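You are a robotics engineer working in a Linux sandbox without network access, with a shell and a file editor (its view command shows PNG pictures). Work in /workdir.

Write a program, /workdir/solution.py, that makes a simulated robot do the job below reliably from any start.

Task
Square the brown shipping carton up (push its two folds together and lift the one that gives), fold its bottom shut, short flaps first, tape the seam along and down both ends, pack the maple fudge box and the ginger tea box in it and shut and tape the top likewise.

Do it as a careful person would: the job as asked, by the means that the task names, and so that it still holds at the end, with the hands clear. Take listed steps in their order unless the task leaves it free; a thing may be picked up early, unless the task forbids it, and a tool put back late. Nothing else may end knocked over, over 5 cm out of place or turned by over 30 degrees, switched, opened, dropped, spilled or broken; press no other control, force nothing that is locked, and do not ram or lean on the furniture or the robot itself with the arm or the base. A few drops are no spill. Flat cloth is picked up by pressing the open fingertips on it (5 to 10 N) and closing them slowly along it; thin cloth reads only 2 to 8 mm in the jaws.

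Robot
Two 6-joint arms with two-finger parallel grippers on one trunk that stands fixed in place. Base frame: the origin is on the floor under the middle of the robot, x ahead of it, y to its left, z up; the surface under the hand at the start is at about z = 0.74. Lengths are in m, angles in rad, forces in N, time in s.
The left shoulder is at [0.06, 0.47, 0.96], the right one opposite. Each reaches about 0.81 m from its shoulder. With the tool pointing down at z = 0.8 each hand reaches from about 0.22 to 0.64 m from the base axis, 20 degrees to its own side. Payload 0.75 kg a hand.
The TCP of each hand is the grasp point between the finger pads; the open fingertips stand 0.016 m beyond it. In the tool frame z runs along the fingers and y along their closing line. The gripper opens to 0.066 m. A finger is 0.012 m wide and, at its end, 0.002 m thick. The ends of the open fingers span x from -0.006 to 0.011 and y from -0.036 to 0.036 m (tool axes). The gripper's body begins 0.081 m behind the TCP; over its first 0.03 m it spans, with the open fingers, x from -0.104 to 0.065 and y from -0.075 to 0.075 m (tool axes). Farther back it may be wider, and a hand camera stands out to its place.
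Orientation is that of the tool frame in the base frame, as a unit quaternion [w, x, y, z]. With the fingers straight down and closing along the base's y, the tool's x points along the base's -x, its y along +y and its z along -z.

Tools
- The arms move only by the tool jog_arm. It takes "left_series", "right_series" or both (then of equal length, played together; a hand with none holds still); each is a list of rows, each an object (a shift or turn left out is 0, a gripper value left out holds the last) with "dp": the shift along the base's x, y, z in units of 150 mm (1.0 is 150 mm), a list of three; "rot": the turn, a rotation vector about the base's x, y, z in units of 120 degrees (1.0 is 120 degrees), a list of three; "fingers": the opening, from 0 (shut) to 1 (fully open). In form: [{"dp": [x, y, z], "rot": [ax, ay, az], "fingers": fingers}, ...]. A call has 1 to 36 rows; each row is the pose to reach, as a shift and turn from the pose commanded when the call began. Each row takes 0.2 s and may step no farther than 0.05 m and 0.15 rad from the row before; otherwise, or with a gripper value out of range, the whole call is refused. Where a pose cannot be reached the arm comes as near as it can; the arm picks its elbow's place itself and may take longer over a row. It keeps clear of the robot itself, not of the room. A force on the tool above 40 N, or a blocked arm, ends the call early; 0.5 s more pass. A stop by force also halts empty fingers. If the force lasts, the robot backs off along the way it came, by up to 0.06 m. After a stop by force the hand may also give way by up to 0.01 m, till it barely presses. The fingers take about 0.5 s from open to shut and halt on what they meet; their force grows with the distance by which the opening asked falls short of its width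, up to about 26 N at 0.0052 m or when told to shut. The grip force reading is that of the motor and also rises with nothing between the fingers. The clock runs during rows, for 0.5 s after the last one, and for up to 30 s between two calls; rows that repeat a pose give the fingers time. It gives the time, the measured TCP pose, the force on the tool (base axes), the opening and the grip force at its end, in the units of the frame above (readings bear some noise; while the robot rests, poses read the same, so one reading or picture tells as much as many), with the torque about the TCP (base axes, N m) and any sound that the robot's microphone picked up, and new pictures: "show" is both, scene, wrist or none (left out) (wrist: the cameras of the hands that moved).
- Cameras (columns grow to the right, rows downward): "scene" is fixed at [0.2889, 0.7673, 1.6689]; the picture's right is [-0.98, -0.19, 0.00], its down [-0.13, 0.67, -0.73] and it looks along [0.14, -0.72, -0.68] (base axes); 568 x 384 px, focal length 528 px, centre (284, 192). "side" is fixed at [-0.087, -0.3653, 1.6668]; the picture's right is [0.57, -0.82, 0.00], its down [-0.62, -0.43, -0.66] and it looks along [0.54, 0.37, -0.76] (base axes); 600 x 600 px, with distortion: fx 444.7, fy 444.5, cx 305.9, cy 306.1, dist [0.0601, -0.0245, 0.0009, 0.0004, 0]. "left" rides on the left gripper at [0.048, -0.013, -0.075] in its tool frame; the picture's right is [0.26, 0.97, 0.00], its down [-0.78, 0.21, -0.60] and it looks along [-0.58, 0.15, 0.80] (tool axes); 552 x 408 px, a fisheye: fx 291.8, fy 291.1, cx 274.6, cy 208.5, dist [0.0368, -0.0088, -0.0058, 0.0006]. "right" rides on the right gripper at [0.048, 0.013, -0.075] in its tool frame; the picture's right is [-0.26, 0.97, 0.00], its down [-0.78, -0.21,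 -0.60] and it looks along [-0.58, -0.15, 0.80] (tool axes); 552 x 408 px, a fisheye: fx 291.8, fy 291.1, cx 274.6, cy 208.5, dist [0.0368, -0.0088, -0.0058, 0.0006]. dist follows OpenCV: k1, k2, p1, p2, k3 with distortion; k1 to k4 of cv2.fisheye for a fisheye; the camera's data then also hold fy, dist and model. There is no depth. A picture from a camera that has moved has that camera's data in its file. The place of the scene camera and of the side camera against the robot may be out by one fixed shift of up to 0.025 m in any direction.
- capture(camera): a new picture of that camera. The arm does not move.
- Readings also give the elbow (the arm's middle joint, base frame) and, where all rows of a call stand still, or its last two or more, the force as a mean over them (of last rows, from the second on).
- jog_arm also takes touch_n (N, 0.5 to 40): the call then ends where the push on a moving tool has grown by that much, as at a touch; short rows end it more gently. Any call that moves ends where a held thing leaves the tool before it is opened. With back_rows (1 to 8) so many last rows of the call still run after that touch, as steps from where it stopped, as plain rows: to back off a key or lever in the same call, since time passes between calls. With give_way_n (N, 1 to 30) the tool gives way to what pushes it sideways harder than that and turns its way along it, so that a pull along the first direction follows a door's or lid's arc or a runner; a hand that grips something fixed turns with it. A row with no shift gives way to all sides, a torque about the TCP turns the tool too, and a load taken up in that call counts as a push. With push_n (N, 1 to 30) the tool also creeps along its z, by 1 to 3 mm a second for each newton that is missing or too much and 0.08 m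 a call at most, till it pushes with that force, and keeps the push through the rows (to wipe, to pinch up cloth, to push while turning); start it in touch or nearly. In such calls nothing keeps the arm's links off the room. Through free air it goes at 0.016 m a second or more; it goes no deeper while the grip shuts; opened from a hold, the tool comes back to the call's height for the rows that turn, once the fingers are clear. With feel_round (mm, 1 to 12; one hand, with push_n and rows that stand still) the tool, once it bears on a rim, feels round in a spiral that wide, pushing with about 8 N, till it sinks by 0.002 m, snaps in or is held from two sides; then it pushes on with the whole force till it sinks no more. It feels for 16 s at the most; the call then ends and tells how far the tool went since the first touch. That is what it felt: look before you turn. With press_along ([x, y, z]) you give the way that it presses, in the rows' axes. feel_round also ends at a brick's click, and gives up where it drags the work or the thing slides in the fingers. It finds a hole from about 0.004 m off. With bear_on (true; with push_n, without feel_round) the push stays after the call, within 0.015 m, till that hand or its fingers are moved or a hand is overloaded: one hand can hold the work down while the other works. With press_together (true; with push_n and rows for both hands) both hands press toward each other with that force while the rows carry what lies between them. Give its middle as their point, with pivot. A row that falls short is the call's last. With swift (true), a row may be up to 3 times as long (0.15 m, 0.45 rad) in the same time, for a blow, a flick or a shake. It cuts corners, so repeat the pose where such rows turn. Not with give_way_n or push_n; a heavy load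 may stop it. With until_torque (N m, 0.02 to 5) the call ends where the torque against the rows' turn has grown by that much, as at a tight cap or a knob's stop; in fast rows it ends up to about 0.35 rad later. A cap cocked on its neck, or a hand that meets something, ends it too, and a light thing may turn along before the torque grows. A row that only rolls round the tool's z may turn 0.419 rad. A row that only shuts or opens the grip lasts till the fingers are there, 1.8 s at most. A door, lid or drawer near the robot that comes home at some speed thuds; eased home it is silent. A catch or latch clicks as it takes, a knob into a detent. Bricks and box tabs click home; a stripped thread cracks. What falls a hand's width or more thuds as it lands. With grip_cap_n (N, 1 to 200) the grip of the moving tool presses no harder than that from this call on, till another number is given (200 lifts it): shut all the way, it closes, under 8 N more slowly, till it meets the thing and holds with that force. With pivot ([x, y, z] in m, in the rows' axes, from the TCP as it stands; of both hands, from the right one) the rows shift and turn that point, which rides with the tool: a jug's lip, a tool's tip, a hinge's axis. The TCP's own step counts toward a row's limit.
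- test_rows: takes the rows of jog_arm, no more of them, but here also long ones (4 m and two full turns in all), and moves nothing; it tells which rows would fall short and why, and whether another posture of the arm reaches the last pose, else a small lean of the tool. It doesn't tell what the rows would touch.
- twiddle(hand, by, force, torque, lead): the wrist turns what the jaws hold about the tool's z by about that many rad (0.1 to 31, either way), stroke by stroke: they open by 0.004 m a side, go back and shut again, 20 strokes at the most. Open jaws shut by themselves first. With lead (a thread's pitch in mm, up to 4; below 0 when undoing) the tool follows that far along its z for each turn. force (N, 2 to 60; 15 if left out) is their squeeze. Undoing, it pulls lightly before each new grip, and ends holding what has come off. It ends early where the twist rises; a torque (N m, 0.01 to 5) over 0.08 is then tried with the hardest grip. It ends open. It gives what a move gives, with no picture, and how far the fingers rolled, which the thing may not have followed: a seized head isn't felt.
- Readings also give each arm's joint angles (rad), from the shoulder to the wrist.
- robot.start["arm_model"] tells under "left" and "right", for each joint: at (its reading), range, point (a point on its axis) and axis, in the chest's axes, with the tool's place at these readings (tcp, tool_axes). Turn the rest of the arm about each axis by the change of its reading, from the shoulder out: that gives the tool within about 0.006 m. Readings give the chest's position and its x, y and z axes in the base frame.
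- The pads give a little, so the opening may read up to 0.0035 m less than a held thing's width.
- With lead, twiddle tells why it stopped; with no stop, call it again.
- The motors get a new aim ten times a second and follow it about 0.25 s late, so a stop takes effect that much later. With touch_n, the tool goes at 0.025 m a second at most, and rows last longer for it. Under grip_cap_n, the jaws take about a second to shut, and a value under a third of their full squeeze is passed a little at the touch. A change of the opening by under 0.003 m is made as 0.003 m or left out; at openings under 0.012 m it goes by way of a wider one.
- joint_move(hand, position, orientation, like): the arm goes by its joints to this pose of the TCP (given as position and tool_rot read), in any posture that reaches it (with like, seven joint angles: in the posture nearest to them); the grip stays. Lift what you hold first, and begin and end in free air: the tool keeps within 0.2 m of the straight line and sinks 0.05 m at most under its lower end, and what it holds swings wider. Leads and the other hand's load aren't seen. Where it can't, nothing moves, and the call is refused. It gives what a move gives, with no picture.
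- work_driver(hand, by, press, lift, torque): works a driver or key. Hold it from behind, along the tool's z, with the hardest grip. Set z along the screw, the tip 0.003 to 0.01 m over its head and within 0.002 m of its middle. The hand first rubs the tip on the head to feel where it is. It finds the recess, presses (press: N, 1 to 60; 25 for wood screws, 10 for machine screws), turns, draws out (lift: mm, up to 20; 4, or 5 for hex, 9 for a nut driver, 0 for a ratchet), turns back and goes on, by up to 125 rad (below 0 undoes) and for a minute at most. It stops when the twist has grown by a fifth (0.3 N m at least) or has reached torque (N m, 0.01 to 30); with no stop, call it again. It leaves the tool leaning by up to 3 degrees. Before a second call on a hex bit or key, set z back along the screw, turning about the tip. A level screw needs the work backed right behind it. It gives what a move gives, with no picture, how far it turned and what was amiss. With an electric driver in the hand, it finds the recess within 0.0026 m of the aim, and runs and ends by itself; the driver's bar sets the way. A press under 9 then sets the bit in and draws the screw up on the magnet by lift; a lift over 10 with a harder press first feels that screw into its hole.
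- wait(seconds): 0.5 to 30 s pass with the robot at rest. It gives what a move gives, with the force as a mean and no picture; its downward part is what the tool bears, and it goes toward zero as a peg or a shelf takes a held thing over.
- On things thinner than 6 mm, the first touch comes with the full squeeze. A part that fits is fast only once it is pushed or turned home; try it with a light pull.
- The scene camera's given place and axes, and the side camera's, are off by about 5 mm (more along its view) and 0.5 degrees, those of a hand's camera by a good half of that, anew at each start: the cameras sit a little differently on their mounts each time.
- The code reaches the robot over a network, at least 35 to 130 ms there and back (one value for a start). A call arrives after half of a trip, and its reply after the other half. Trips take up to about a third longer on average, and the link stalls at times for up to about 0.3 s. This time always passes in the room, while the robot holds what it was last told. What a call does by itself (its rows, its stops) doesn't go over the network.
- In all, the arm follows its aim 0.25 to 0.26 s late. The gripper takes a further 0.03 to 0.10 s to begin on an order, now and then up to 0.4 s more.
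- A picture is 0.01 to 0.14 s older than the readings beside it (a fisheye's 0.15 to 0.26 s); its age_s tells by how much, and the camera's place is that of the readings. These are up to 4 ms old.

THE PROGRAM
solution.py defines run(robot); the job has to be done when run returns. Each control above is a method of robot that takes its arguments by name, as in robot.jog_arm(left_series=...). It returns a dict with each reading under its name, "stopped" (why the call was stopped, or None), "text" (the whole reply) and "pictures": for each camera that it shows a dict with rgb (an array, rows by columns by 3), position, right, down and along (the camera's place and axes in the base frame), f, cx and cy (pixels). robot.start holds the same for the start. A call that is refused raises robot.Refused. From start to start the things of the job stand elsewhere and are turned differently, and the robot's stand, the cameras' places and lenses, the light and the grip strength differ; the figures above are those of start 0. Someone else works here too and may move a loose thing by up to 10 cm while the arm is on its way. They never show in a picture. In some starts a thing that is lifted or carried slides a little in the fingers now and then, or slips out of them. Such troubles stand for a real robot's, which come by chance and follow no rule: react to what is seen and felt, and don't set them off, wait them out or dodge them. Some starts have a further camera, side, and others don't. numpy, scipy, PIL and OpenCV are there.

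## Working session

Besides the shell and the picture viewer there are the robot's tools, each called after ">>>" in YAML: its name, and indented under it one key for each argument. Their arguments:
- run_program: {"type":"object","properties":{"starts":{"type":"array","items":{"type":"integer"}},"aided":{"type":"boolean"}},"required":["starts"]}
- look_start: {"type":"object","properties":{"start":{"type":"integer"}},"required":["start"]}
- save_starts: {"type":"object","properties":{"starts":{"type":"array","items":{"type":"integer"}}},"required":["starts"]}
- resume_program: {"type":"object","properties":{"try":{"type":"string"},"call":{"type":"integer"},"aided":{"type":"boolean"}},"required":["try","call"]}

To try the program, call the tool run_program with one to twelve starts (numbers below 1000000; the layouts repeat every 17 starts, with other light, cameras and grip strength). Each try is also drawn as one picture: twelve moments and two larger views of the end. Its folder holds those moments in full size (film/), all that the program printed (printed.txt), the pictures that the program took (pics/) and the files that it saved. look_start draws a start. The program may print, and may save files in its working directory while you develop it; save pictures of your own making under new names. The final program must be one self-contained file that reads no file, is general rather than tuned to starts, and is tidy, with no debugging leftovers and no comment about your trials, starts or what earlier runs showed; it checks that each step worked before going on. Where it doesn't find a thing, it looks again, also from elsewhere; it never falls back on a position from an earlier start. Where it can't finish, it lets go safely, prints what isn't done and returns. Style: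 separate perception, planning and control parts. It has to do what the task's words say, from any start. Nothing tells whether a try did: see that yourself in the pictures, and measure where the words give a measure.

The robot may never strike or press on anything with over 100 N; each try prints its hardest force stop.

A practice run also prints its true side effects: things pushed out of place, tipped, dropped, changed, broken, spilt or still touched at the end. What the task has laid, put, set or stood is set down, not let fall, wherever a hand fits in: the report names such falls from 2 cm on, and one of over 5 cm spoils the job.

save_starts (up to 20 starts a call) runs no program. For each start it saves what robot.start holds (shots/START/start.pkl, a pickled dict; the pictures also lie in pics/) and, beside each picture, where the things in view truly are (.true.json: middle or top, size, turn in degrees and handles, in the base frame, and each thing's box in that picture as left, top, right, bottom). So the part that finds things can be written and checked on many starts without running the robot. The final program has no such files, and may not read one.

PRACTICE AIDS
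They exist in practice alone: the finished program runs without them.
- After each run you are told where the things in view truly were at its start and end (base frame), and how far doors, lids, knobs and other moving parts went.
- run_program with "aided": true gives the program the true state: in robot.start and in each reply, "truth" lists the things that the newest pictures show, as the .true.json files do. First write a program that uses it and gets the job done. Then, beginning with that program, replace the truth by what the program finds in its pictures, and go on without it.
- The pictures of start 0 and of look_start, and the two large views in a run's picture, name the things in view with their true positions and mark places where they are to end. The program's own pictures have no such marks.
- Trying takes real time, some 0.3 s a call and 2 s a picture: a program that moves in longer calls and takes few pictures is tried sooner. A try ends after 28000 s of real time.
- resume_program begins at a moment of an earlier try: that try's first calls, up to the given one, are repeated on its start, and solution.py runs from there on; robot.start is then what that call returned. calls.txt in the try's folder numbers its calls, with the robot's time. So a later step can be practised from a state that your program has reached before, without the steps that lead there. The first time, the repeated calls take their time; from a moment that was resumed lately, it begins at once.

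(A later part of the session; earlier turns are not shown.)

```bash
cd /workdir; wc -l src/*.py
```

```text
  208 src/a_geo.py
  286 src/b_see.py
  100 src/c_things.py
  357 src/d_plan.py
  185 src/e_ctl.py
  268 src/f_job.py
  102 src/z_dev.py
 1506 total
```

```bash
cd /workdir; cat src/a_geo.py src/b_see.py
```

```text
"""Erect a flat shipping carton, tape its bottom, pack two boxes in it and tape its top.

Parts: geometry, perception (edge models fitted to the hand cameras' pictures),
planning (waypoints from what was seen), control (soft-arm motion) and the job itself.
Lengths are in m and forces in N; angles are in degrees, except joints and rotation vectors.
"""
from collections import namedtuple

import cv2
import numpy as np
from numpy import degrees as deg, radians as rad
from numpy.linalg import norm
from scipy.optimize import least_squares
from scipy.spatial.transform import Rotation

# =====================================================================================
# Geometry
# =====================================================================================

X, Y, Z = np.eye(3)
ZERO = np.zeros(3)


def vec(*values):
    return np.array(values, float)


def unit(v):
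    return np.asarray(v, float) / norm(v)


def between(angle, u, v):
    """The direction `angle` degrees from u toward v."""
    return u * np.cos(rad(angle)) + v * np.sin(rad(angle))


def heading(angle):
    return between(angle, X, Y)


def azimuth(v):
    return deg(np.arctan2(v[1], v[0]))


def wrap(angle, period=360.0):
    return (angle + period / 2) % period - period / 2


def rot(v):
    return Rotation.from_rotvec(v).as_matrix()


def rotvec(R):
    return Rotation.from_matrix(R).as_rotvec()


def rot_y(a):
    c, s = np.cos(a), np.sin(a)
    return np.array([[c, 0, s], [0, 1, 0], [-s, 0, c]])


def rot_z(a):
    c, s = np.cos(a), np.sin(a)
    return np.array([[c, -s, 0], [s, c, 0], [0, 0, 1]])


def frame(z, x):
    """Axes with the given z and with x as near as possible to the given one."""
    z = unit(z)
    x = unit(x - z * (x @ z))
    return np.c_[x, np.cross(z, x), z]


class Way(namedtuple('Way', 'p R grip load', defaults=(None, None))):
    """A tool pose, with the opening (0..1) and the load expected on the tool; None keeps the last."""

    def shifted(self, d):
        return self._replace(p=self.p + d)

    def turned(self, about, axis, angle):
        Q = rot(axis * rad(angle))
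        return self._replace(p=about + Q @ (self.p - about), R=Q @ self.R)

    def backed(self, distance):
        return self.shifted(-distance * self.R[:, 2])

    def opened(self, grip):
        return self._replace(grip=grip)

    def loaded(self, load=ZERO):
        return self._replace(load=load)

    def toward(self, other, t):
        R = rot(t * rotvec(other.R @ self.R.T)) @ self.R
        return other._replace(p=self.p + t * (other.p - self.p), R=R)

    def distance(self, other, step, turn):
        """How many steps of that length or turn lie between the poses."""
        return max(norm(other.p - self.p) / step, norm(rotvec(other.R @ self.R.T)) / turn)


class Place(namedtuple('Place', 'x y yaw')):
    """Where a thing stands on the table; u is its own x axis and v its y axis."""

    @property
    def p(self):
        return vec(self.x, self.y, TABLE)

    @property
    def R(self):
        return rot_z(rad(self.yaw))

    @property
    def u(self):
        return heading(self.yaw)

    @property
    def v(self):
        return heading(self.yaw + 90)

    def at(self, x, y, z=0.0):
        return self.p + self.R @ vec(x, y, z)

    def world(self, points):
        return points @ self.R.T + self.p

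    def local(self, points):
        return (points - self.p) @ self.R

    def moved(self, x, y, turn=0.0):
        """The place reached by a shift along its own axes and a turn."""
        return Place(*self.at(x, y)[:2], self.yaw + turn)

    def toward(self, other, t):
        return Place(*(np.array(self) + t * (np.array(other) - self)))

    def near(self, other, distance, angle):
        return norm(self.p - other.p) < distance and abs(wrap(self.yaw - other.yaw)) < angle


TABLE = 0.74
SHOULDER = {'left': vec(0.06, 0.47, 0.96), 'right': vec(0.06, -0.47, 0.96)}
SENSE = {'left': -1, 'right': 1}
UPPER_ARM, FOREARM, HAND = vec(0.06, 0, 0.3), 0.3, 0.1997
Q_MIN = vec(-3.05, -1.81, 0.04, -3.05, -1.83, -3.05)
Q_MAX = vec(3.05, 1.22, 3.1, 3.05, 2.19, 3.05)


def forward(hand, q):
    s = SENSE[hand]
    base, fore = rot_z(s * q[0]), rot_y(q[1] + q[2])
    R = base @ fore @ rot_z(s * q[3]) @ rot_y(q[4]) @ rot_z(s * q[5])
    wrist = base @ (rot_y(q[1]) @ UPPER_ARM + FOREARM * fore[:, 2])
    return Way(SHOULDER[hand] + wrist + HAND * R[:, 2], R)


def reach(hand, way):
    return norm(way.backed(HAND).p - SHOULDER[hand])


def flip_wrist(q):
    return vec(*q[:3], wrap(q[3] + np.pi, 2 * np.pi), -q[4], wrap(q[5] + np.pi, 2 * np.pi))


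def inverse(hand, way, near=None):
    s = SENSE[hand]
    wrist = way.backed(HAND).p - SHOULDER[hand]
    upper = norm(UPPER_ARM)
    d = min(norm(wrist), upper + FOREARM - 0.001)
    swing = np.arctan2(wrist[1], wrist[0])
    elbow = np.arccos((d * d - upper ** 2 - FOREARM ** 2) / (2 * upper * FOREARM))
    lean = (np.arctan2(norm(wrist[:2]), wrist[2])
            - np.arctan2(FOREARM * np.sin(elbow), upper + FOREARM * np.cos(elbow)))
    crank = np.arctan2(UPPER_ARM[0], UPPER_ARM[2])
    M = (rot_z(swing) @ rot_y(lean + elbow)).T @ way.R
    q = vec(s * swing, lean - crank, elbow + crank, s * np.arctan2(M[1, 2], M[0, 2]),
            np.arccos(np.clip(M[2, 2], -1, 1)), s * np.arctan2(M[2, 1], -M[2, 0]))
    return q if near is None else min(q, flip_wrist(q), key=lambda c: norm(c - near))


def jacobian(hand, q):
    s = SENSE[hand]
    base = rot_z(s * q[0])
    fore = base @ rot_y(q[1] + q[2])
    twist = fore @ rot_z(s * q[3])
    z = (twist @ rot_y(q[4]))[:, 2]
    elbow = base @ rot_y(q[1]) @ UPPER_ARM
    wrist = elbow + FOREARM * fore[:, 2]
    axes = np.array([s * Z, base[:, 1], base[:, 1], s * fore[:, 2], twist[:, 1], s * z])
    levers = wrist + HAND * z - np.array([ZERO, ZERO, elbow, wrist, wrist, wrist])
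    return np.c_[np.cross(axes, levers), axes].T


def posture(hand, path, near):
    """The joints to begin a path with, and the margin (rad) kept from limits and singularity."""
    options = []
    first = inverse(hand, path[0])
    for q in (first, flip_wrist(first)):
        joints = [q]
        for a, b in zip(path, path[1:]):
            for t in np.linspace(0, 1, int(a.distance(b, 0.02, 0.1)) + 2)[1:]:
                joints.append(inverse(hand, a.toward(b, t), joints[-1]))
        joints = np.array(joints)
        margin = min((joints - Q_MIN).min(), (Q_MAX - joints).min(), abs(joints[:, 4]).min() - 0.1)
        if abs(np.diff(joints, axis=0)).max(initial=0) > 1:
            margin = -1
        options.append((q, margin))
    return max(options, key=lambda o: min(o[1], 0.25) - 0.01 * norm(o[0] - near))


# =====================================================================================
# Perception: pictures, edge models and their fitting
# =====================================================================================

Block = namedtuple('Block', 'centre half R', defaults=(np.eye(3),))
Edges = namedtuple('Edges', 'points tangents dark part')
Matches = namedtuple('Matches', 'points pixels normals weights')
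Sighting = namedtuple('Sighting', 'place score shape')

STAND = Block(vec(-0.1, 0, 0.81), vec(0.305, 0.75, 0.02))
FINGER_RIM = np.array([(0.0202, 0.0235, -0.0385), (0.0090, 0.0002, 0.0160),
                       (-0.0012, 0.0000, 0.0160), (-0.0260, 0.0064, -0.0600)])
TIP = FINGER_RIM[1:3].mean(0)
KNUCKLE = np.array([(x, y, z) for x, z in ((0.018, -0.04), (0.025, -0.049), (0.025, -0.075)) for y in (0.005, 0.028)])
ERROR_SPREAD = np.r_[0.02, 0.008, 0.01, 0.04, 0.025, 0.04, [0.0025] * 3, [0.004] * 3]
COLOURS = {  # hue range (degrees), least saturation, greatest saturation, least value
    'green': (75, 175, 0.12, 1.0, 0.1), 'purple': (245, 320, 0.15, 1.0, 0.1),
    'orange': (12, 38, 0.45, 1.0, 0.4), 'red': (-25, 11, 0.25, 1.0, 0.25),
    'brown': (10, 48, 0.15, 0.8, 0.08), 'white': (0, 360, 0.0, 0.22, 0.35)}


def sample(image, pixels):
    """Bilinear values of an image at an array of pixel positions."""
    flat = pixels.reshape(-1, pixels.shape[-2], 2).astype(np.float32)
    values = cv2.remap(image, flat, None, cv2.INTER_LINEAR)
    return values.reshape(pixels.shape[:-1] + image.shape[2:])


def blur(image, sigma):
    return cv2.GaussianBlur(image, (0, 0), sigma)


def hidden(points, eye, blocks):
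    """Which points have one of the blocks between them and the eye."""
    covered = np.zeros(len(points), bool)
    for block in blocks:
        start, ray = (points - block.centre) @ block.R, (eye - points) @ block.R + 1e-9
        a, b = (-block.half - start) / ray, (block.half - start) / ray
        covered |= np.minimum(a, b).max(1).clip(0.01) < np.maximum(a, b).min(1).clip(None, 1)
    return covered


class View:
    """One picture of a hand camera; it follows later corrections of its arm's calibration."""

    def __init__(self, picture, arm):
        self.arm, self.q, self.gap = arm, arm.q, arm.gap
        p, R = arm.reading[:2]
        axes = Rotation.from_matrix(np.c_[picture['right'], picture['down'], picture['along']])
        self.mount = R.T @ (picture['position'] - p), R.T @ axes.as_matrix()
        self.focal = np.float32([picture['f'], picture.get('fy', picture['f'])])
        self.middle = np.float32([picture['cx'], picture['cy']])
        self.lens = np.float32([*picture['dist'][::-1], 1])
        self.rgb = blur(np.float32(picture['rgb']), 0.8)
        self.tone = np.log(self.rgb + 25) * np.float32([0.85, 0.5, 0.2])
        self.hsv = cv2.cvtColor(self.rgb / 255, cv2.COLOR_RGB2HSV)
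        self.free = self._beside_fingers()
        gx, gy = (cv2.Sobel(self.tone, -1, *order, scale=1 / 8) for order in ((1, 0), (0, 1)))
        xx, yy, xy = (gx * gx).sum(2), (gy * gy).sum(2), (gx * gy).sum(2)
        self.grain = np.dstack([yy - xx, -2 * xy]) * (self.free / (xx + yy + 0.025 ** 2))[..., None]

    def _pixels(self, local):
        radius = np.hypot(local[..., 0], local[..., 1]) + 1e-9
        angle = np.minimum(np.arctan2(radius, local[..., 2]), 1.5)
        scale = angle * np.polyval(self.lens, angle * angle) / radius
        return local[..., :2] * scale[..., None] * self.focal + self.middle

    def project_finger(self, points, side, error=None):
        error = self.arm.error if error is None else error
        in_tool = (points + Y * self.gap / 2) * (1, side, 1)
        return self._pixels((in_tool - self.mount[0] - error[6:9]) @ rot(error[9:]) @ self.mount[1])

    def _beside_fingers(self):
        free = np.pad(np.ones(np.subtract(self.rgb.shape[:2], 2), np.float32), 1)
        for side in (-1, 1):
            for corners in (FINGER_RIM, np.r_[KNUCKLE, FINGER_RIM[[0, 3]]]):
                hull = cv2.convexHull(np.int32(self.project_finger(corners, side)))
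                cv2.fillConvexPoly(free, hull, 0)
                cv2.polylines(free, [hull], True, 0, 20)
        return cv2.erode(free, np.ones((5, 5)))

    def fingertip(self, side):
        """The pixel of a fingertip's middle, from the dark finger's outline; fingers open."""
        a, b, c, d = FINGER_RIM
        rim = np.r_[np.linspace(b + 0.3 * (a - b), b, 12), np.linspace(b, c, 12)[1:-1],
                    np.linspace(c, c + 0.25 * (d - c), 12)]
        pixels = self.project_finger(rim, side)
        outward = np.gradient(pixels, axis=0)[:, ::-1] * (-side, side)
        outward /= norm(outward, axis=1, keepdims=True)
        grey, shift = self.rgb.sum(2), np.zeros(2)
        for step in (1.0, 0.1):
            shifts = shift + step * np.mgrid[-25:26, -25:26].reshape(2, -1).T
            line = pixels + shifts[:, None]
            contrast = sample(grey, line + 1.5 * outward) - sample(grey, line - 1.5 * outward)
            shift = shifts[contrast.sum(1).argmax()]
        return self.project_finger(TIP, side) + shift

    def camera(self, error=None):
        error = self.arm.error if error is None else error
        p, R = forward(self.arm.hand, self.q + error[:6])[:2]
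        return p + R @ (self.mount[0] + error[6:9]), R @ rot(error[9:]) @ self.mount[1]

    def project(self, points, error=None):
        p, R = (a.astype(points.dtype) for a in self.camera(error))
        return self._pixels((points - p) @ R)

    def project_edges(self, points, tangents):
        pixels = self.project(points)
        along = self.project(points + 0.002 * tangents) - pixels
        return pixels, along / (np.hypot(along[..., :1], along[..., 1:]) + 1e-9)

    def coloured(self, name):
        low, high, dull, vivid, dim = COLOURS[name]
        hue, saturation, value = cv2.split(self.hsv)
        return self.free * (((hue - low) % 360 <= high - low) & (saturation >= dull)
                            & (saturation <= vivid) & (value >= dim))

    def match(self, edges, place, width):
        """For each model edge point, the best picture edge within `width` pixels across it."""
        pixels, along = self.project_edges(place.world(edges.points), edges.tangents @ place.R.T)
        normals = along[:, ::-1] * (-1, 1)
        offsets = np.arange(-width, width + 0.1, 0.25)[:, None]
        line = pixels + offsets[..., None] * normals

        def tone(across):
            return sum(sample(self.tone, line + across * normals + k * along) for k in (-2, 0, 2)) / 3

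        step = norm(tone(0.8) - tone(-0.8), axis=2)
        ridge = np.minimum(tone(-2.5).sum(2), tone(2.5).sum(2)) - tone(0).sum(2)
        strength = np.where(edges.dark, 2 * ridge, step).clip(0)
        peak = np.pad((strength[1:-1] >= strength[:-2]) & (strength[1:-1] > strength[2:]), ((1, 1), (0, 0)))
        quality = peak * strength ** 2 / (strength ** 2 + 0.06 ** 2) * (sample(self.free, line) > 0.99)
        best = (quality * (1 - 0.5 * (offsets / width) ** 2)).argmax(0), np.arange(len(pixels))
        return Matches(edges.points, line[best], normals, quality[best])

    def misfit(self, matches, place, error=None):
        pixels = self.project(place.world(matches.points), error)
        return ((pixels - matches.pixels) * matches.normals).sum(1)


class Shape:
    """A thing in its own axes: solid blocks, marks (start, end, dark) and spots of its colour."""

    def __init__(self, colour, spots, blocks, marks=(), wall=90):
        self.colour, self.spots, self.blocks, self.marks = colour, np.array(spots, float), blocks, marks
        self.wall = wall

    def _segments(self, eye):
        for part, (centre, half, R) in enumerate(self.blocks):
            seen_from = (eye - centre) @ R
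            for i, j, k in ((0, 1, 2), (1, 2, 0), (2, 0, 1)):
                for sj, sk in ((1, 1), (1, -1), (-1, 1), (-1, -1)):
                    faces = int(sj * seen_from[j] > half[j]) + int(sk * seen_from[k] > half[k])
                    middle = centre + sj * half[j] * R[:, j] + sk * half[k] * R[:, k]
                    if faces == 1 or faces == 2 and min(half[j], half[k]) > 0.008:
                        yield middle - half[i] * R[:, i], middle + half[i] * R[:, i], False, part
        for start, end, dark in self.marks:
            yield vec(*start), vec(*end), dark, -1

    def edges(self, view, place, eye=None):
        """Points on the edges that show when the thing stands at `place`."""
        eye = view.camera()[0] if eye is None else eye
        rows = []
        for start, end, dark, part in self._segments(place.local(eye)):
            count = int(norm(end - start) / 0.009)
            rows += [(start + (end - start) * (i + 0.5) / count, end - start, dark, part) for i in range(count)]
        points, tangents, dark, part = map(np.array, zip(*rows))
        shown = ~hidden(points, place.local(eye), self.blocks) & ~hidden(place.world(points), eye, [STAND])
        tangents = tangents / norm(tangents, axis=1, keepdims=True)
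        return Edges(points[shown], tangents[shown], dark[shown], part[shown])


def robust(misfit, weights, scale):
    """Residuals whose squares sum to a weighted Cauchy loss."""
    return np.sign(misfit) * scale * np.sqrt(weights * np.log1p((misfit / scale) ** 2))


def agreement(view, shape, place, parts=None):
    """The share (0..1) of the model's edges, or of those of some blocks, that the picture bears out."""
    edges = shape.edges(view, place)
    matches = view.match(edges, place, 3)
    shown = sample(view.free, view.project(place.world(edges.points)))
    counted = np.ones(len(shown), bool) if parts is None else np.isin(edges.part, parts)
    support = matches.weights * np.exp(-(view.misfit(matches, place) / 2) ** 2)
    return support[counted].sum() / max(shown[counted].sum(), 0.6 * counted.sum(), 8)


def refine(views, shape, place):
    for width in (5, 3, 2):
        found = [view.match(shape.edges(view, place), place, width) for view in views]

        def residuals(x):
            return np.concatenate([robust(view.misfit(m, Place(*x)), m.weights, width / 3)
                                   for view, m in zip(views, found)] + [(x - place) * (50, 50, 0.2)])

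        place = Place(*least_squares(residuals, place, x_scale=(0.002, 0.002, 1), max_nfev=8).x)
    return place


def candidates(view, shape, guess, span, turn):
    """The few places within span (m) and turn (degrees) of the guess that best suit the picture."""
    random = np.random.default_rng(0)
    edges = shape.edges(view, guess, guess.at(0, 0, 3) if turn > 50 else None)
    chosen = random.permutation(len(edges.points))[:90]
    colour, texture = view.coloured(shape.colour), blur(view.grain, 10)

    def turned(points, places):
        c, s = np.cos(rad(places[:, 2:])), np.sin(rad(places[:, 2:]))
        x, y, z = points.T
        return np.float32(np.stack([c * x - s * y, s * x + c * y, z + 0 * c], -1))

    def placed(points, places):
        return turned(points, places) + np.float32(places * (1, 1, 0) + TABLE * Z)[:, None]

    def tint(places):
        pixels = view.project(placed(shape.spots, places))
        return sample(colour, pixels).mean(1) / sample(view.free, pixels).mean(1).clip(0.6)

    def outline(places, grain):
        pixels, along = view.project_edges(placed(edges.points[chosen], places),
                                           turned(edges.tangents[chosen], places))
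        g, c, s = sample(grain, pixels), along[..., 0], along[..., 1]
        return ((g[..., 0] * (c * c - s * s) + g[..., 1] * 2 * c * s).mean(1)
                / sample(view.free, pixels).mean(1).clip(0.7))

    cell = vec(0.008, 0.008, deg(0.008 / norm(edges.points[:, :2], axis=1).mean()))
    extent = vec(span, span, turn)
    places = guess + random.uniform(-1, 1, (int(np.prod(2 * extent / cell).clip(2000, 60000)), 3)) * extent
    for sigma in (4.0, 2.5, 1.5):
        grain = blur(view.grain, sigma) - texture
        scores = np.concatenate([tint(part) * outline(part, grain)
                                 for part in np.array_split(places, len(places) // 2000 + 1)])
        ranked, best = places[np.argsort(-scores)[:3000]], []
        while len(ranked) and len(best) < 6 * sigma - 5:
            best.append(ranked[0])
            ranked = ranked[norm((ranked - ranked[0]) / cell, axis=1) > 1.2]
        places = np.repeat(best, 200, 0) + random.normal(size=(200 * len(best), 3)) * cell * sigma / 8
    return [Place(*place) for place in best], tint(np.array(best))


def locate(views, shape, guess, span, turn):
    """The best place for the shape near a guess, and how well the pictures agree with it."""
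    sightings = []
    for view in views:
        for place, tint in zip(*candidates(view, shape, guess, span, turn)):
            place = refine(views, shape, place)
            score = np.mean([agreement(other, shape, place) for other in views])
            sightings.append(Sighting(place, score * min(1.0, tint / 0.7), shape))
    return max(sightings, key=lambda s: s.score)


def calibrate(arms, views, sightings):
    """Fit the arms' joint offsets and camera mounts, and return the places of the things used.

    The views show the open fingertips; sightings are {shape: [(view, place), ...]} of things at rest."""
    tips = [(own[0], side, np.median([view.fingertip(side) for view in own], 0))
            for own in ([view for view in views if view.arm is arm] for arm in arms) for side in (-1, 1)]
    shapes = list(sightings)
    rows = [(i, view, place) for i, shape in enumerate(shapes) for view, place in sightings[shape]]
    spread = np.tile(ERROR_SPREAD, len(arms))
    x = np.concatenate([arm.error for arm in arms]
                       + [np.median([place for _, place in sightings[shape]], 0) for shape in shapes])

    def split(x):
        return (dict(zip(arms, x[:len(spread)].reshape(len(arms), -1))),
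                [Place(*place) for place in x[len(spread):].reshape(-1, 3)])

    for width, scale in ((5, 30), (6, 2), (4, 1), (3, 0.7), (2, 0.7)):
        found = [view.match(shapes[i].edges(view, place), place, width) for i, view, place in rows]

        def residuals(x):
            errors, places = split(x)
            return np.concatenate(
                [robust(view.misfit(m, places[i], errors[view.arm]), m.weights, scale) / 3
                 for (i, view, _), m in zip(rows, found)]
                + [view.project_finger(TIP, side, errors[view.arm]) - pixel for view, side, pixel in tips]
                + [x[:len(spread)] / spread])

        x = least_squares(residuals, x, x_scale='jac', max_nfev=8).x
        errors, places = split(x)
        for arm in arms:
            arm.error = errors[arm]
        rows = [(i, view, places[i]) for i, view, _ in rows]
    return dict(zip(shapes, places))
```

```bash
cd /workdir; cat src/c_things.py; cat src/e_ctl.py
```

```text
# ---- The things of the job, each in its own axes with z from the table up ----

def grid(xs, ys, z):
    return [(x, y, z) for x in xs for y in ys]


def flat_carton():
    """The folded carton about its middle, x from its left fold to its right one."""
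    def top(x, y):
        return x - 0.185, y, min(0.0122, 0.007 + 0.035 * x)

    marks = [(top(0.15, a), top(0.15, b), True) for a, b in ((-0.118, -0.055), (-0.042, 0.042), (0.055, 0.118))]
    for side in (-1, 1):
        for start, end, crease, fold in ((0.008, 0.144, 0.047, 0.002), (0.156, 0.362, 0.0505, 0.368)):
            marks += [(top(start, side * crease), top(end, side * crease), True),
                      (top(start, side * (crease + 0.075)), top(end, side * (crease + 0.075)), False),
                      (top(fold, side * 0.055), top(fold, side * 0.12), False)]
    return Shape('brown', grid((-0.15, -0.08, 0, 0.08, 0.15), (-0.09, 0, 0.09), 0.01), [], marks)


def treat_box(size, colour):
    half = vec(*size) / 2
    spots = grid(np.linspace(-0.8, 0.8, 5) * half[0], (-0.6 * half[1], 0.6 * half[1]), size[2] + 0.004)
    return Shape(colour, spots, [Block(vec(0, 0, half[2] + 0.004), half)])


FLAT = flat_carton()
TRAY = Shape('green', grid((-0.092, 0.092), np.linspace(-0.12, 0.12, 5), 0.004)
             + grid((-0.04, 0.04), (-0.12, 0.12), 0.004), [Block(vec(0, 0, 0.0055), vec(0.105, 0.135, 0.0055))])
FUDGE = treat_box((0.135, 0.048, 0.072), 'orange')
TEA = treat_box((0.125, 0.052, 0.070), 'purple')


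def ring(x, y, z, radius):
    corners = [vec(x, y, z) + radius * heading(a) for a in np.linspace(0, 360, int(radius / 0.0015) + 1)]
    return [(a, b, False) for a, b in zip(corners, corners[1:])]


def leaflet():
    """The instruction stand behind the work, about the middle of its foot; y points backward."""
    spots = [x * X + t * LEAFLET_RISE for x in (-0.2, -0.1, 0, 0.1, 0.2) for t in (0.05, 0.25, 0.45, 0.65)]
    marks = [(-0.21 * X, 0.21 * X, False)] * 2 + [(x * X, x * X + LEAFLET_RISE, False) for x in (-0.21, 0.21)]
    return Shape('white', spots, [], marks)


LEAFLET_RISE = vec(0, 0.08, 0.263)
LEAFLET = leaflet()
HANDLE = Block(vec(-0.0935, -0.017, 0.029), vec(0.06, 0.0105, 0.015))
GUN = Shape('red', grid((-0.14, -0.11, -0.08, -0.05), (-0.017,), 0.04) + grid((0.015, 0.05), (-0.01, 0.025), 0.054),
            [HANDLE], ring(0.0315, 0.0085, 0.053, 0.054) + ring(0.0315, 0.0085, 0.053, 0.038)
            + ring(0.1415, -0.0505, 0.054, 0.012))

BOARD, FLAP = 0.0035, 0.0755
END, SIDE = 0.112, 0.0765                    # from the carton's middle to its short and long walls
END_RIM, SIDE_RIM = 0.047, 0.0505            # from its middle up to their flaps' creases
LID = SIDE_RIM + BOARD / 2                   # from its middle up to the shut top
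ON_FLAPS, ON_BOTTOM = SIDE_RIM + FLAP, LID   # height of its middle when it stands so
WALLS = ((-X, END, END_RIM, SIDE), (X, END, END_RIM, SIDE), (-Y, SIDE, SIDE_RIM, END), (Y, SIDE, SIDE_RIM, END))
OPEN, CREASED, SHUT = (0, 0, 0, 0), (87, 87, 48, 48), (90, 90, 90, 90)


def panel(edge, along, length, across, half_width):
    """A piece of board that extends from the middle of one of its edges."""
    return Block(edge + along * length / 2, vec(length / 2, half_width, 1e-4),
                 np.c_[along, across, np.cross(along, across)])


def lying_tube(angle):
    """The opened carton lying on a long wall, its short walls raised to the given angle."""
    rise = between(angle, X, Z)
    foot = vec(-END, 0, BOARD / 2)
    top = foot + 2 * SIDE * rise
    blocks = [panel(corner, X, 2 * END, Y, ON_FLAPS) for corner in (foot, top)]
    blocks += [panel(corner, rise, 2 * SIDE, Y, END_RIM + FLAP) for corner in (foot, foot + 2 * END * X)]
    creases = [(top + (0.005, y, 0.002), top + (0.22, y, 0.002), True) for y in (-SIDE_RIM, SIDE_RIM)]
    return Shape('brown', top + grid((0.03, 0.11, 0.19), (-0.09, 0, 0.09), 0), blocks, creases, angle)


def standing_carton(height, flaps, wall=90):
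    """The carton with x along its seam; blocks 0-3 are the upper flaps, folded by the given angles."""
    across = heading(wall)
    upper, walls = [], []
    for angle, (out, distance, rim, half) in zip(flaps, WALLS):
        foot = SIDE * (across - Y) + distance * (out[0] * X + out[1] * across)
        along = out[0] * across - out[1] * X
        upper.append(panel(foot + (height + rim) * Z, between(angle, Z, np.cross(Z, along)), FLAP, along, half - 0.003))
        walls.append(panel(foot, Z, height + rim, along, half))
    return Shape('brown', grid((-0.1, 0, 0.1), (-0.07, 0.07), height + LID), upper + walls, wall=wall)


def flap_angles(views, place, height, flaps, wall):
    """The angles of the upper flaps; one that does not show keeps the angle expected."""
    flaps, angles = list(flaps), np.arange(-3, 100, 3)
    for i in (2, 3, 0, 1):
        shapes = [standing_carton(height, flaps[:i] + [angle] + flaps[i + 1:], wall) for angle in angles]
        scores = [sum(agreement(view, shape, place, [i]) for view in views) for shape in shapes]
        flaps[i] = angles[np.argmax(scores + 0.1 * np.exp(-((angles - flaps[i]) / 10) ** 2))]
    return flaps


# =====================================================================================
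# Control: following plans with soft, lagging arms
# =====================================================================================

JOINT_STIFFNESS = vec(65, 190, 220, 70, 150, 15)


class Setback(Exception):
    """A step did not come out as planned."""


class Arm:
    """One arm's readings and calibration, and the commands that bring its soft joints to a pose."""

    def __init__(self, hand, reply):
        self.hand, self.error = hand, np.zeros(12)
        self.trim, self.travel, self.load = ZERO, np.zeros(6), np.zeros(6)
        self.read(reply)
        self.restart()

    def read(self, reply):
        w, x, y, z = reply[self.hand + '_tool_rot']
        self.reading = Way(vec(*reply[self.hand + '_position']), Rotation.from_quat([x, y, z, w]).as_matrix())
        self.q = inverse(self.hand, self.reading, np.delete(reply[self.hand + '_joint angles'], 2))
        self.gap = reply[self.hand + '_finger_gap']

    def restart(self):
        """Go on from where the arm has got to."""
        self.command, self.aim, self.q_aim = self.reading, self.pose, self.q + self.error[:6]
        self.load = np.zeros(6)

    @property
    def pose(self):
        return forward(self.hand, self.q + self.error[:6])

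    def _give(self):
        """How far the joints stay from their command, from friction, weight and the expected load."""
        q = self.q_aim
        fore = rot_y(q[1] + q[2])
        twist = fore @ rot_z(SENSE[self.hand] * q[3])
        tool = HAND * (twist @ rot_y(q[4]))[:, 2]
        moment = np.cross(tool, -Z)
        upper, lower = (rot_y(q[1]) @ UPPER_ARM)[0], FOREARM * fore[0, 2]
        droop = vec(0, 0, 0, 65 * moment @ fore[:, 2], 22 * moment @ twist[:, 1], 0)
        rising = vec(-2.5, 4.5, 0, -3.5, -4, -3.5)
        falling = vec(2.5, 70 * upper + 66 * lower + 27 * tool[0], 55 * lower + 4 * tool[0], 3.5, 4, 3.5)
        friction = (rising + falling + self.travel * (rising - falling)) / 2
        return (droop + friction) / 1000 + jacobian(self.hand, q).T @ self.load / JOINT_STIFFNESS

    def order(self, way, q=None):
        """The pose to command so that the tool arrives at `way`."""
        q = inverse(self.hand, way.shifted(self.trim), self.q_aim) if q is None else q
        self.travel = np.clip(self.travel + (q - self.q_aim) / 0.002, -1, 1)
        self.q_aim, self.aim = q, way
        return forward(self.hand, q - self.error[:6] - self._give()).opened(way.grip)

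    def steps_to(self, way, leg):
        change = 0 if way.load is None else norm(way.load[:3] - self.load[:3]) / 2.01
        return int(np.ceil(max(1, change, self.aim.distance(way, leg.step, leg.turn))))

    def rows_to(self, way, count):
        start, load = self.aim, self.load
        end_load = load if way.load is None else np.pad(way.load, (0, 6 - len(way.load)))
        rows = []
        for t in np.arange(1, count + 1) / count:
            self.load = load + t * (end_load - load)
            rows.append(self.order(start.toward(way, t)))
        return rows


class Rig:
    """Both arms and their cameras."""

    def __init__(self, robot):
        self.robot = robot
        self.arms = {hand: Arm(hand, robot.start) for hand in SHOULDER}
        self.left, self.right = self.arms['left'], self.arms['right']

    def call(self, tool, **arguments):
        try:
            reply = getattr(self.robot, tool)(**arguments)
        except self.robot.Refused as refusal:
            raise Setback(f'the robot refused a move ({refusal})') from refusal
        if 'left_position' in reply:
            for arm in self.arms.values():
                arm.read(reply)
        return reply

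    def _jog(self, arms, rows, **options):
        """Send rows, each a commanded pose per arm, in as many calls as it takes; returns the replies' text."""
        fine, last = [], [arm.command for arm in arms]
        for row in rows:
            count = int(max(a.distance(b, 0.048, 0.145) for a, b in zip(last, row))) + 1
            fine += [[a.toward(b, (i + 1) / count) for a, b in zip(last, row)] for i in range(count)]
            last = row
        text = ''
        while fine:
            series = {arm.hand + '_series': [] for arm in arms}
            for count, row in enumerate(fine[:36], 1):
                for arm, way in zip(arms, row):
                    entry = dict(dp=((way.p - arm.command.p) / 0.15).tolist(),
                                 rot=(rotvec(way.R @ arm.command.R.T) / rad(120)).tolist())
                    series[arm.hand + '_series'].append(entry if way.grip is None else dict(entry, fingers=float(way.grip)))
                if any(arm.command.distance(way, np.inf, 2.0) > 1 for arm, way in zip(arms, row)):
                    break
            reply = self.call('jog_arm', **series, **options)
            fine, text = fine[count:], text + reply['text']
            for arm, way in zip(arms, row):
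                arm.command = way
            if reply['stopped'] or 'out of reach' in reply['text']:
                for arm in arms:
                    arm.restart()
                raise Setback(f"a move ended early ({reply['stopped'] or 'out of reach'})")
        return text

    def follow(self, *legs, **options):
        text = ''
        for leg in legs:
            arms, paths = zip(*[(arm, path) for arm, path in zip((self.left, self.right), leg) if path])
            rows = []
            for i in range(max(map(len, paths))):
                ways = [path[min(i, len(path) - 1)] for path in paths]
                count = max(arm.steps_to(way, leg) for arm, way in zip(arms, ways))
                rows += zip(*[arm.rows_to(way, count) for arm, way in zip(arms, ways)])
            text += self._jog(arms, rows, **options)
            for _ in range(leg.settle):
                self._settle(arms)
        return text

    def _settle(self, arms):
        astray = [arm for arm in arms if norm(arm.aim.p - arm.pose.p) > 0.0015]
        for arm in astray:
            arm.trim = np.clip(arm.trim + 0.8 * (arm.aim.p - arm.pose.p), -0.015, 0.015)
        if astray:
            self._jog(astray, [[arm.order(arm.aim) for arm in astray]])

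    def rise(self, *hands):
        """Lift the hands straight out of the work."""
        ways = {hand: raised(hand, self.arms[hand].aim) for hand in hands}
        ways = {hand: [way] for hand, way in ways.items() if way.p[2] > self.arms[hand].aim.p[2] + 0.055}
        if ways:
            self.follow(Leg(**ways, step=0.035))

    def swing_to(self, hand, path):
        """Go by the joints to the path's first pose, in the posture that suits the whole path."""
        arm = self.arms[hand]
        if arm.aim.distance(path[0], 0.002, 0.01) < 1 and len(path) == 1:
            return
        self.rise(hand)
        q = posture(hand, path, arm.q)[0]
        arm.trim, arm.load = ZERO, np.zeros(6)
        command = arm.order(path[0].opened(None), q)
        x, y, z, w = Rotation.from_matrix(command.R).as_quat().tolist()
        try:
            reply = self.call('joint_move', hand=hand, position=command.p.tolist(), orientation=[w, x, y, z],
                              like=np.insert(q - arm.error[:6], 2, 0).tolist())
            if reply['stopped']:
                raise Setback(f"a move ended early ({reply['stopped']})")
        except Setback:
            arm.restart()
            raise
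        arm.command = command

    def enter(self, plan, *later):
        """Come down from above to the plan's `hover` leg, in postures that suit the later plans too."""
        for hand in SHOULDER:
            if getattr(plan['hover'], hand):
                path = [way for each in (plan, *later) for leg in each.values() for way in getattr(leg, hand)]
                self.swing_to(hand, [raised(hand, path[0])] + path)
        self.follow(plan['hover'])

    def look(self, *hands):
        self.call('wait', seconds=0.5)
        return [View(self.call('capture', camera=hand)['pictures'][hand], self.arms[hand]) for hand in hands]

    def look_from(self, **poses):
        self.rise(*poses)
        for hand, way in poses.items():
            self.swing_to(hand, [way])
        shut = {hand: [way] * 3 for hand, way in poses.items() if self.arms[hand].gap < 0.064}
        if shut:
            self.follow(Leg(**shut))
        return self.look(*poses)
```

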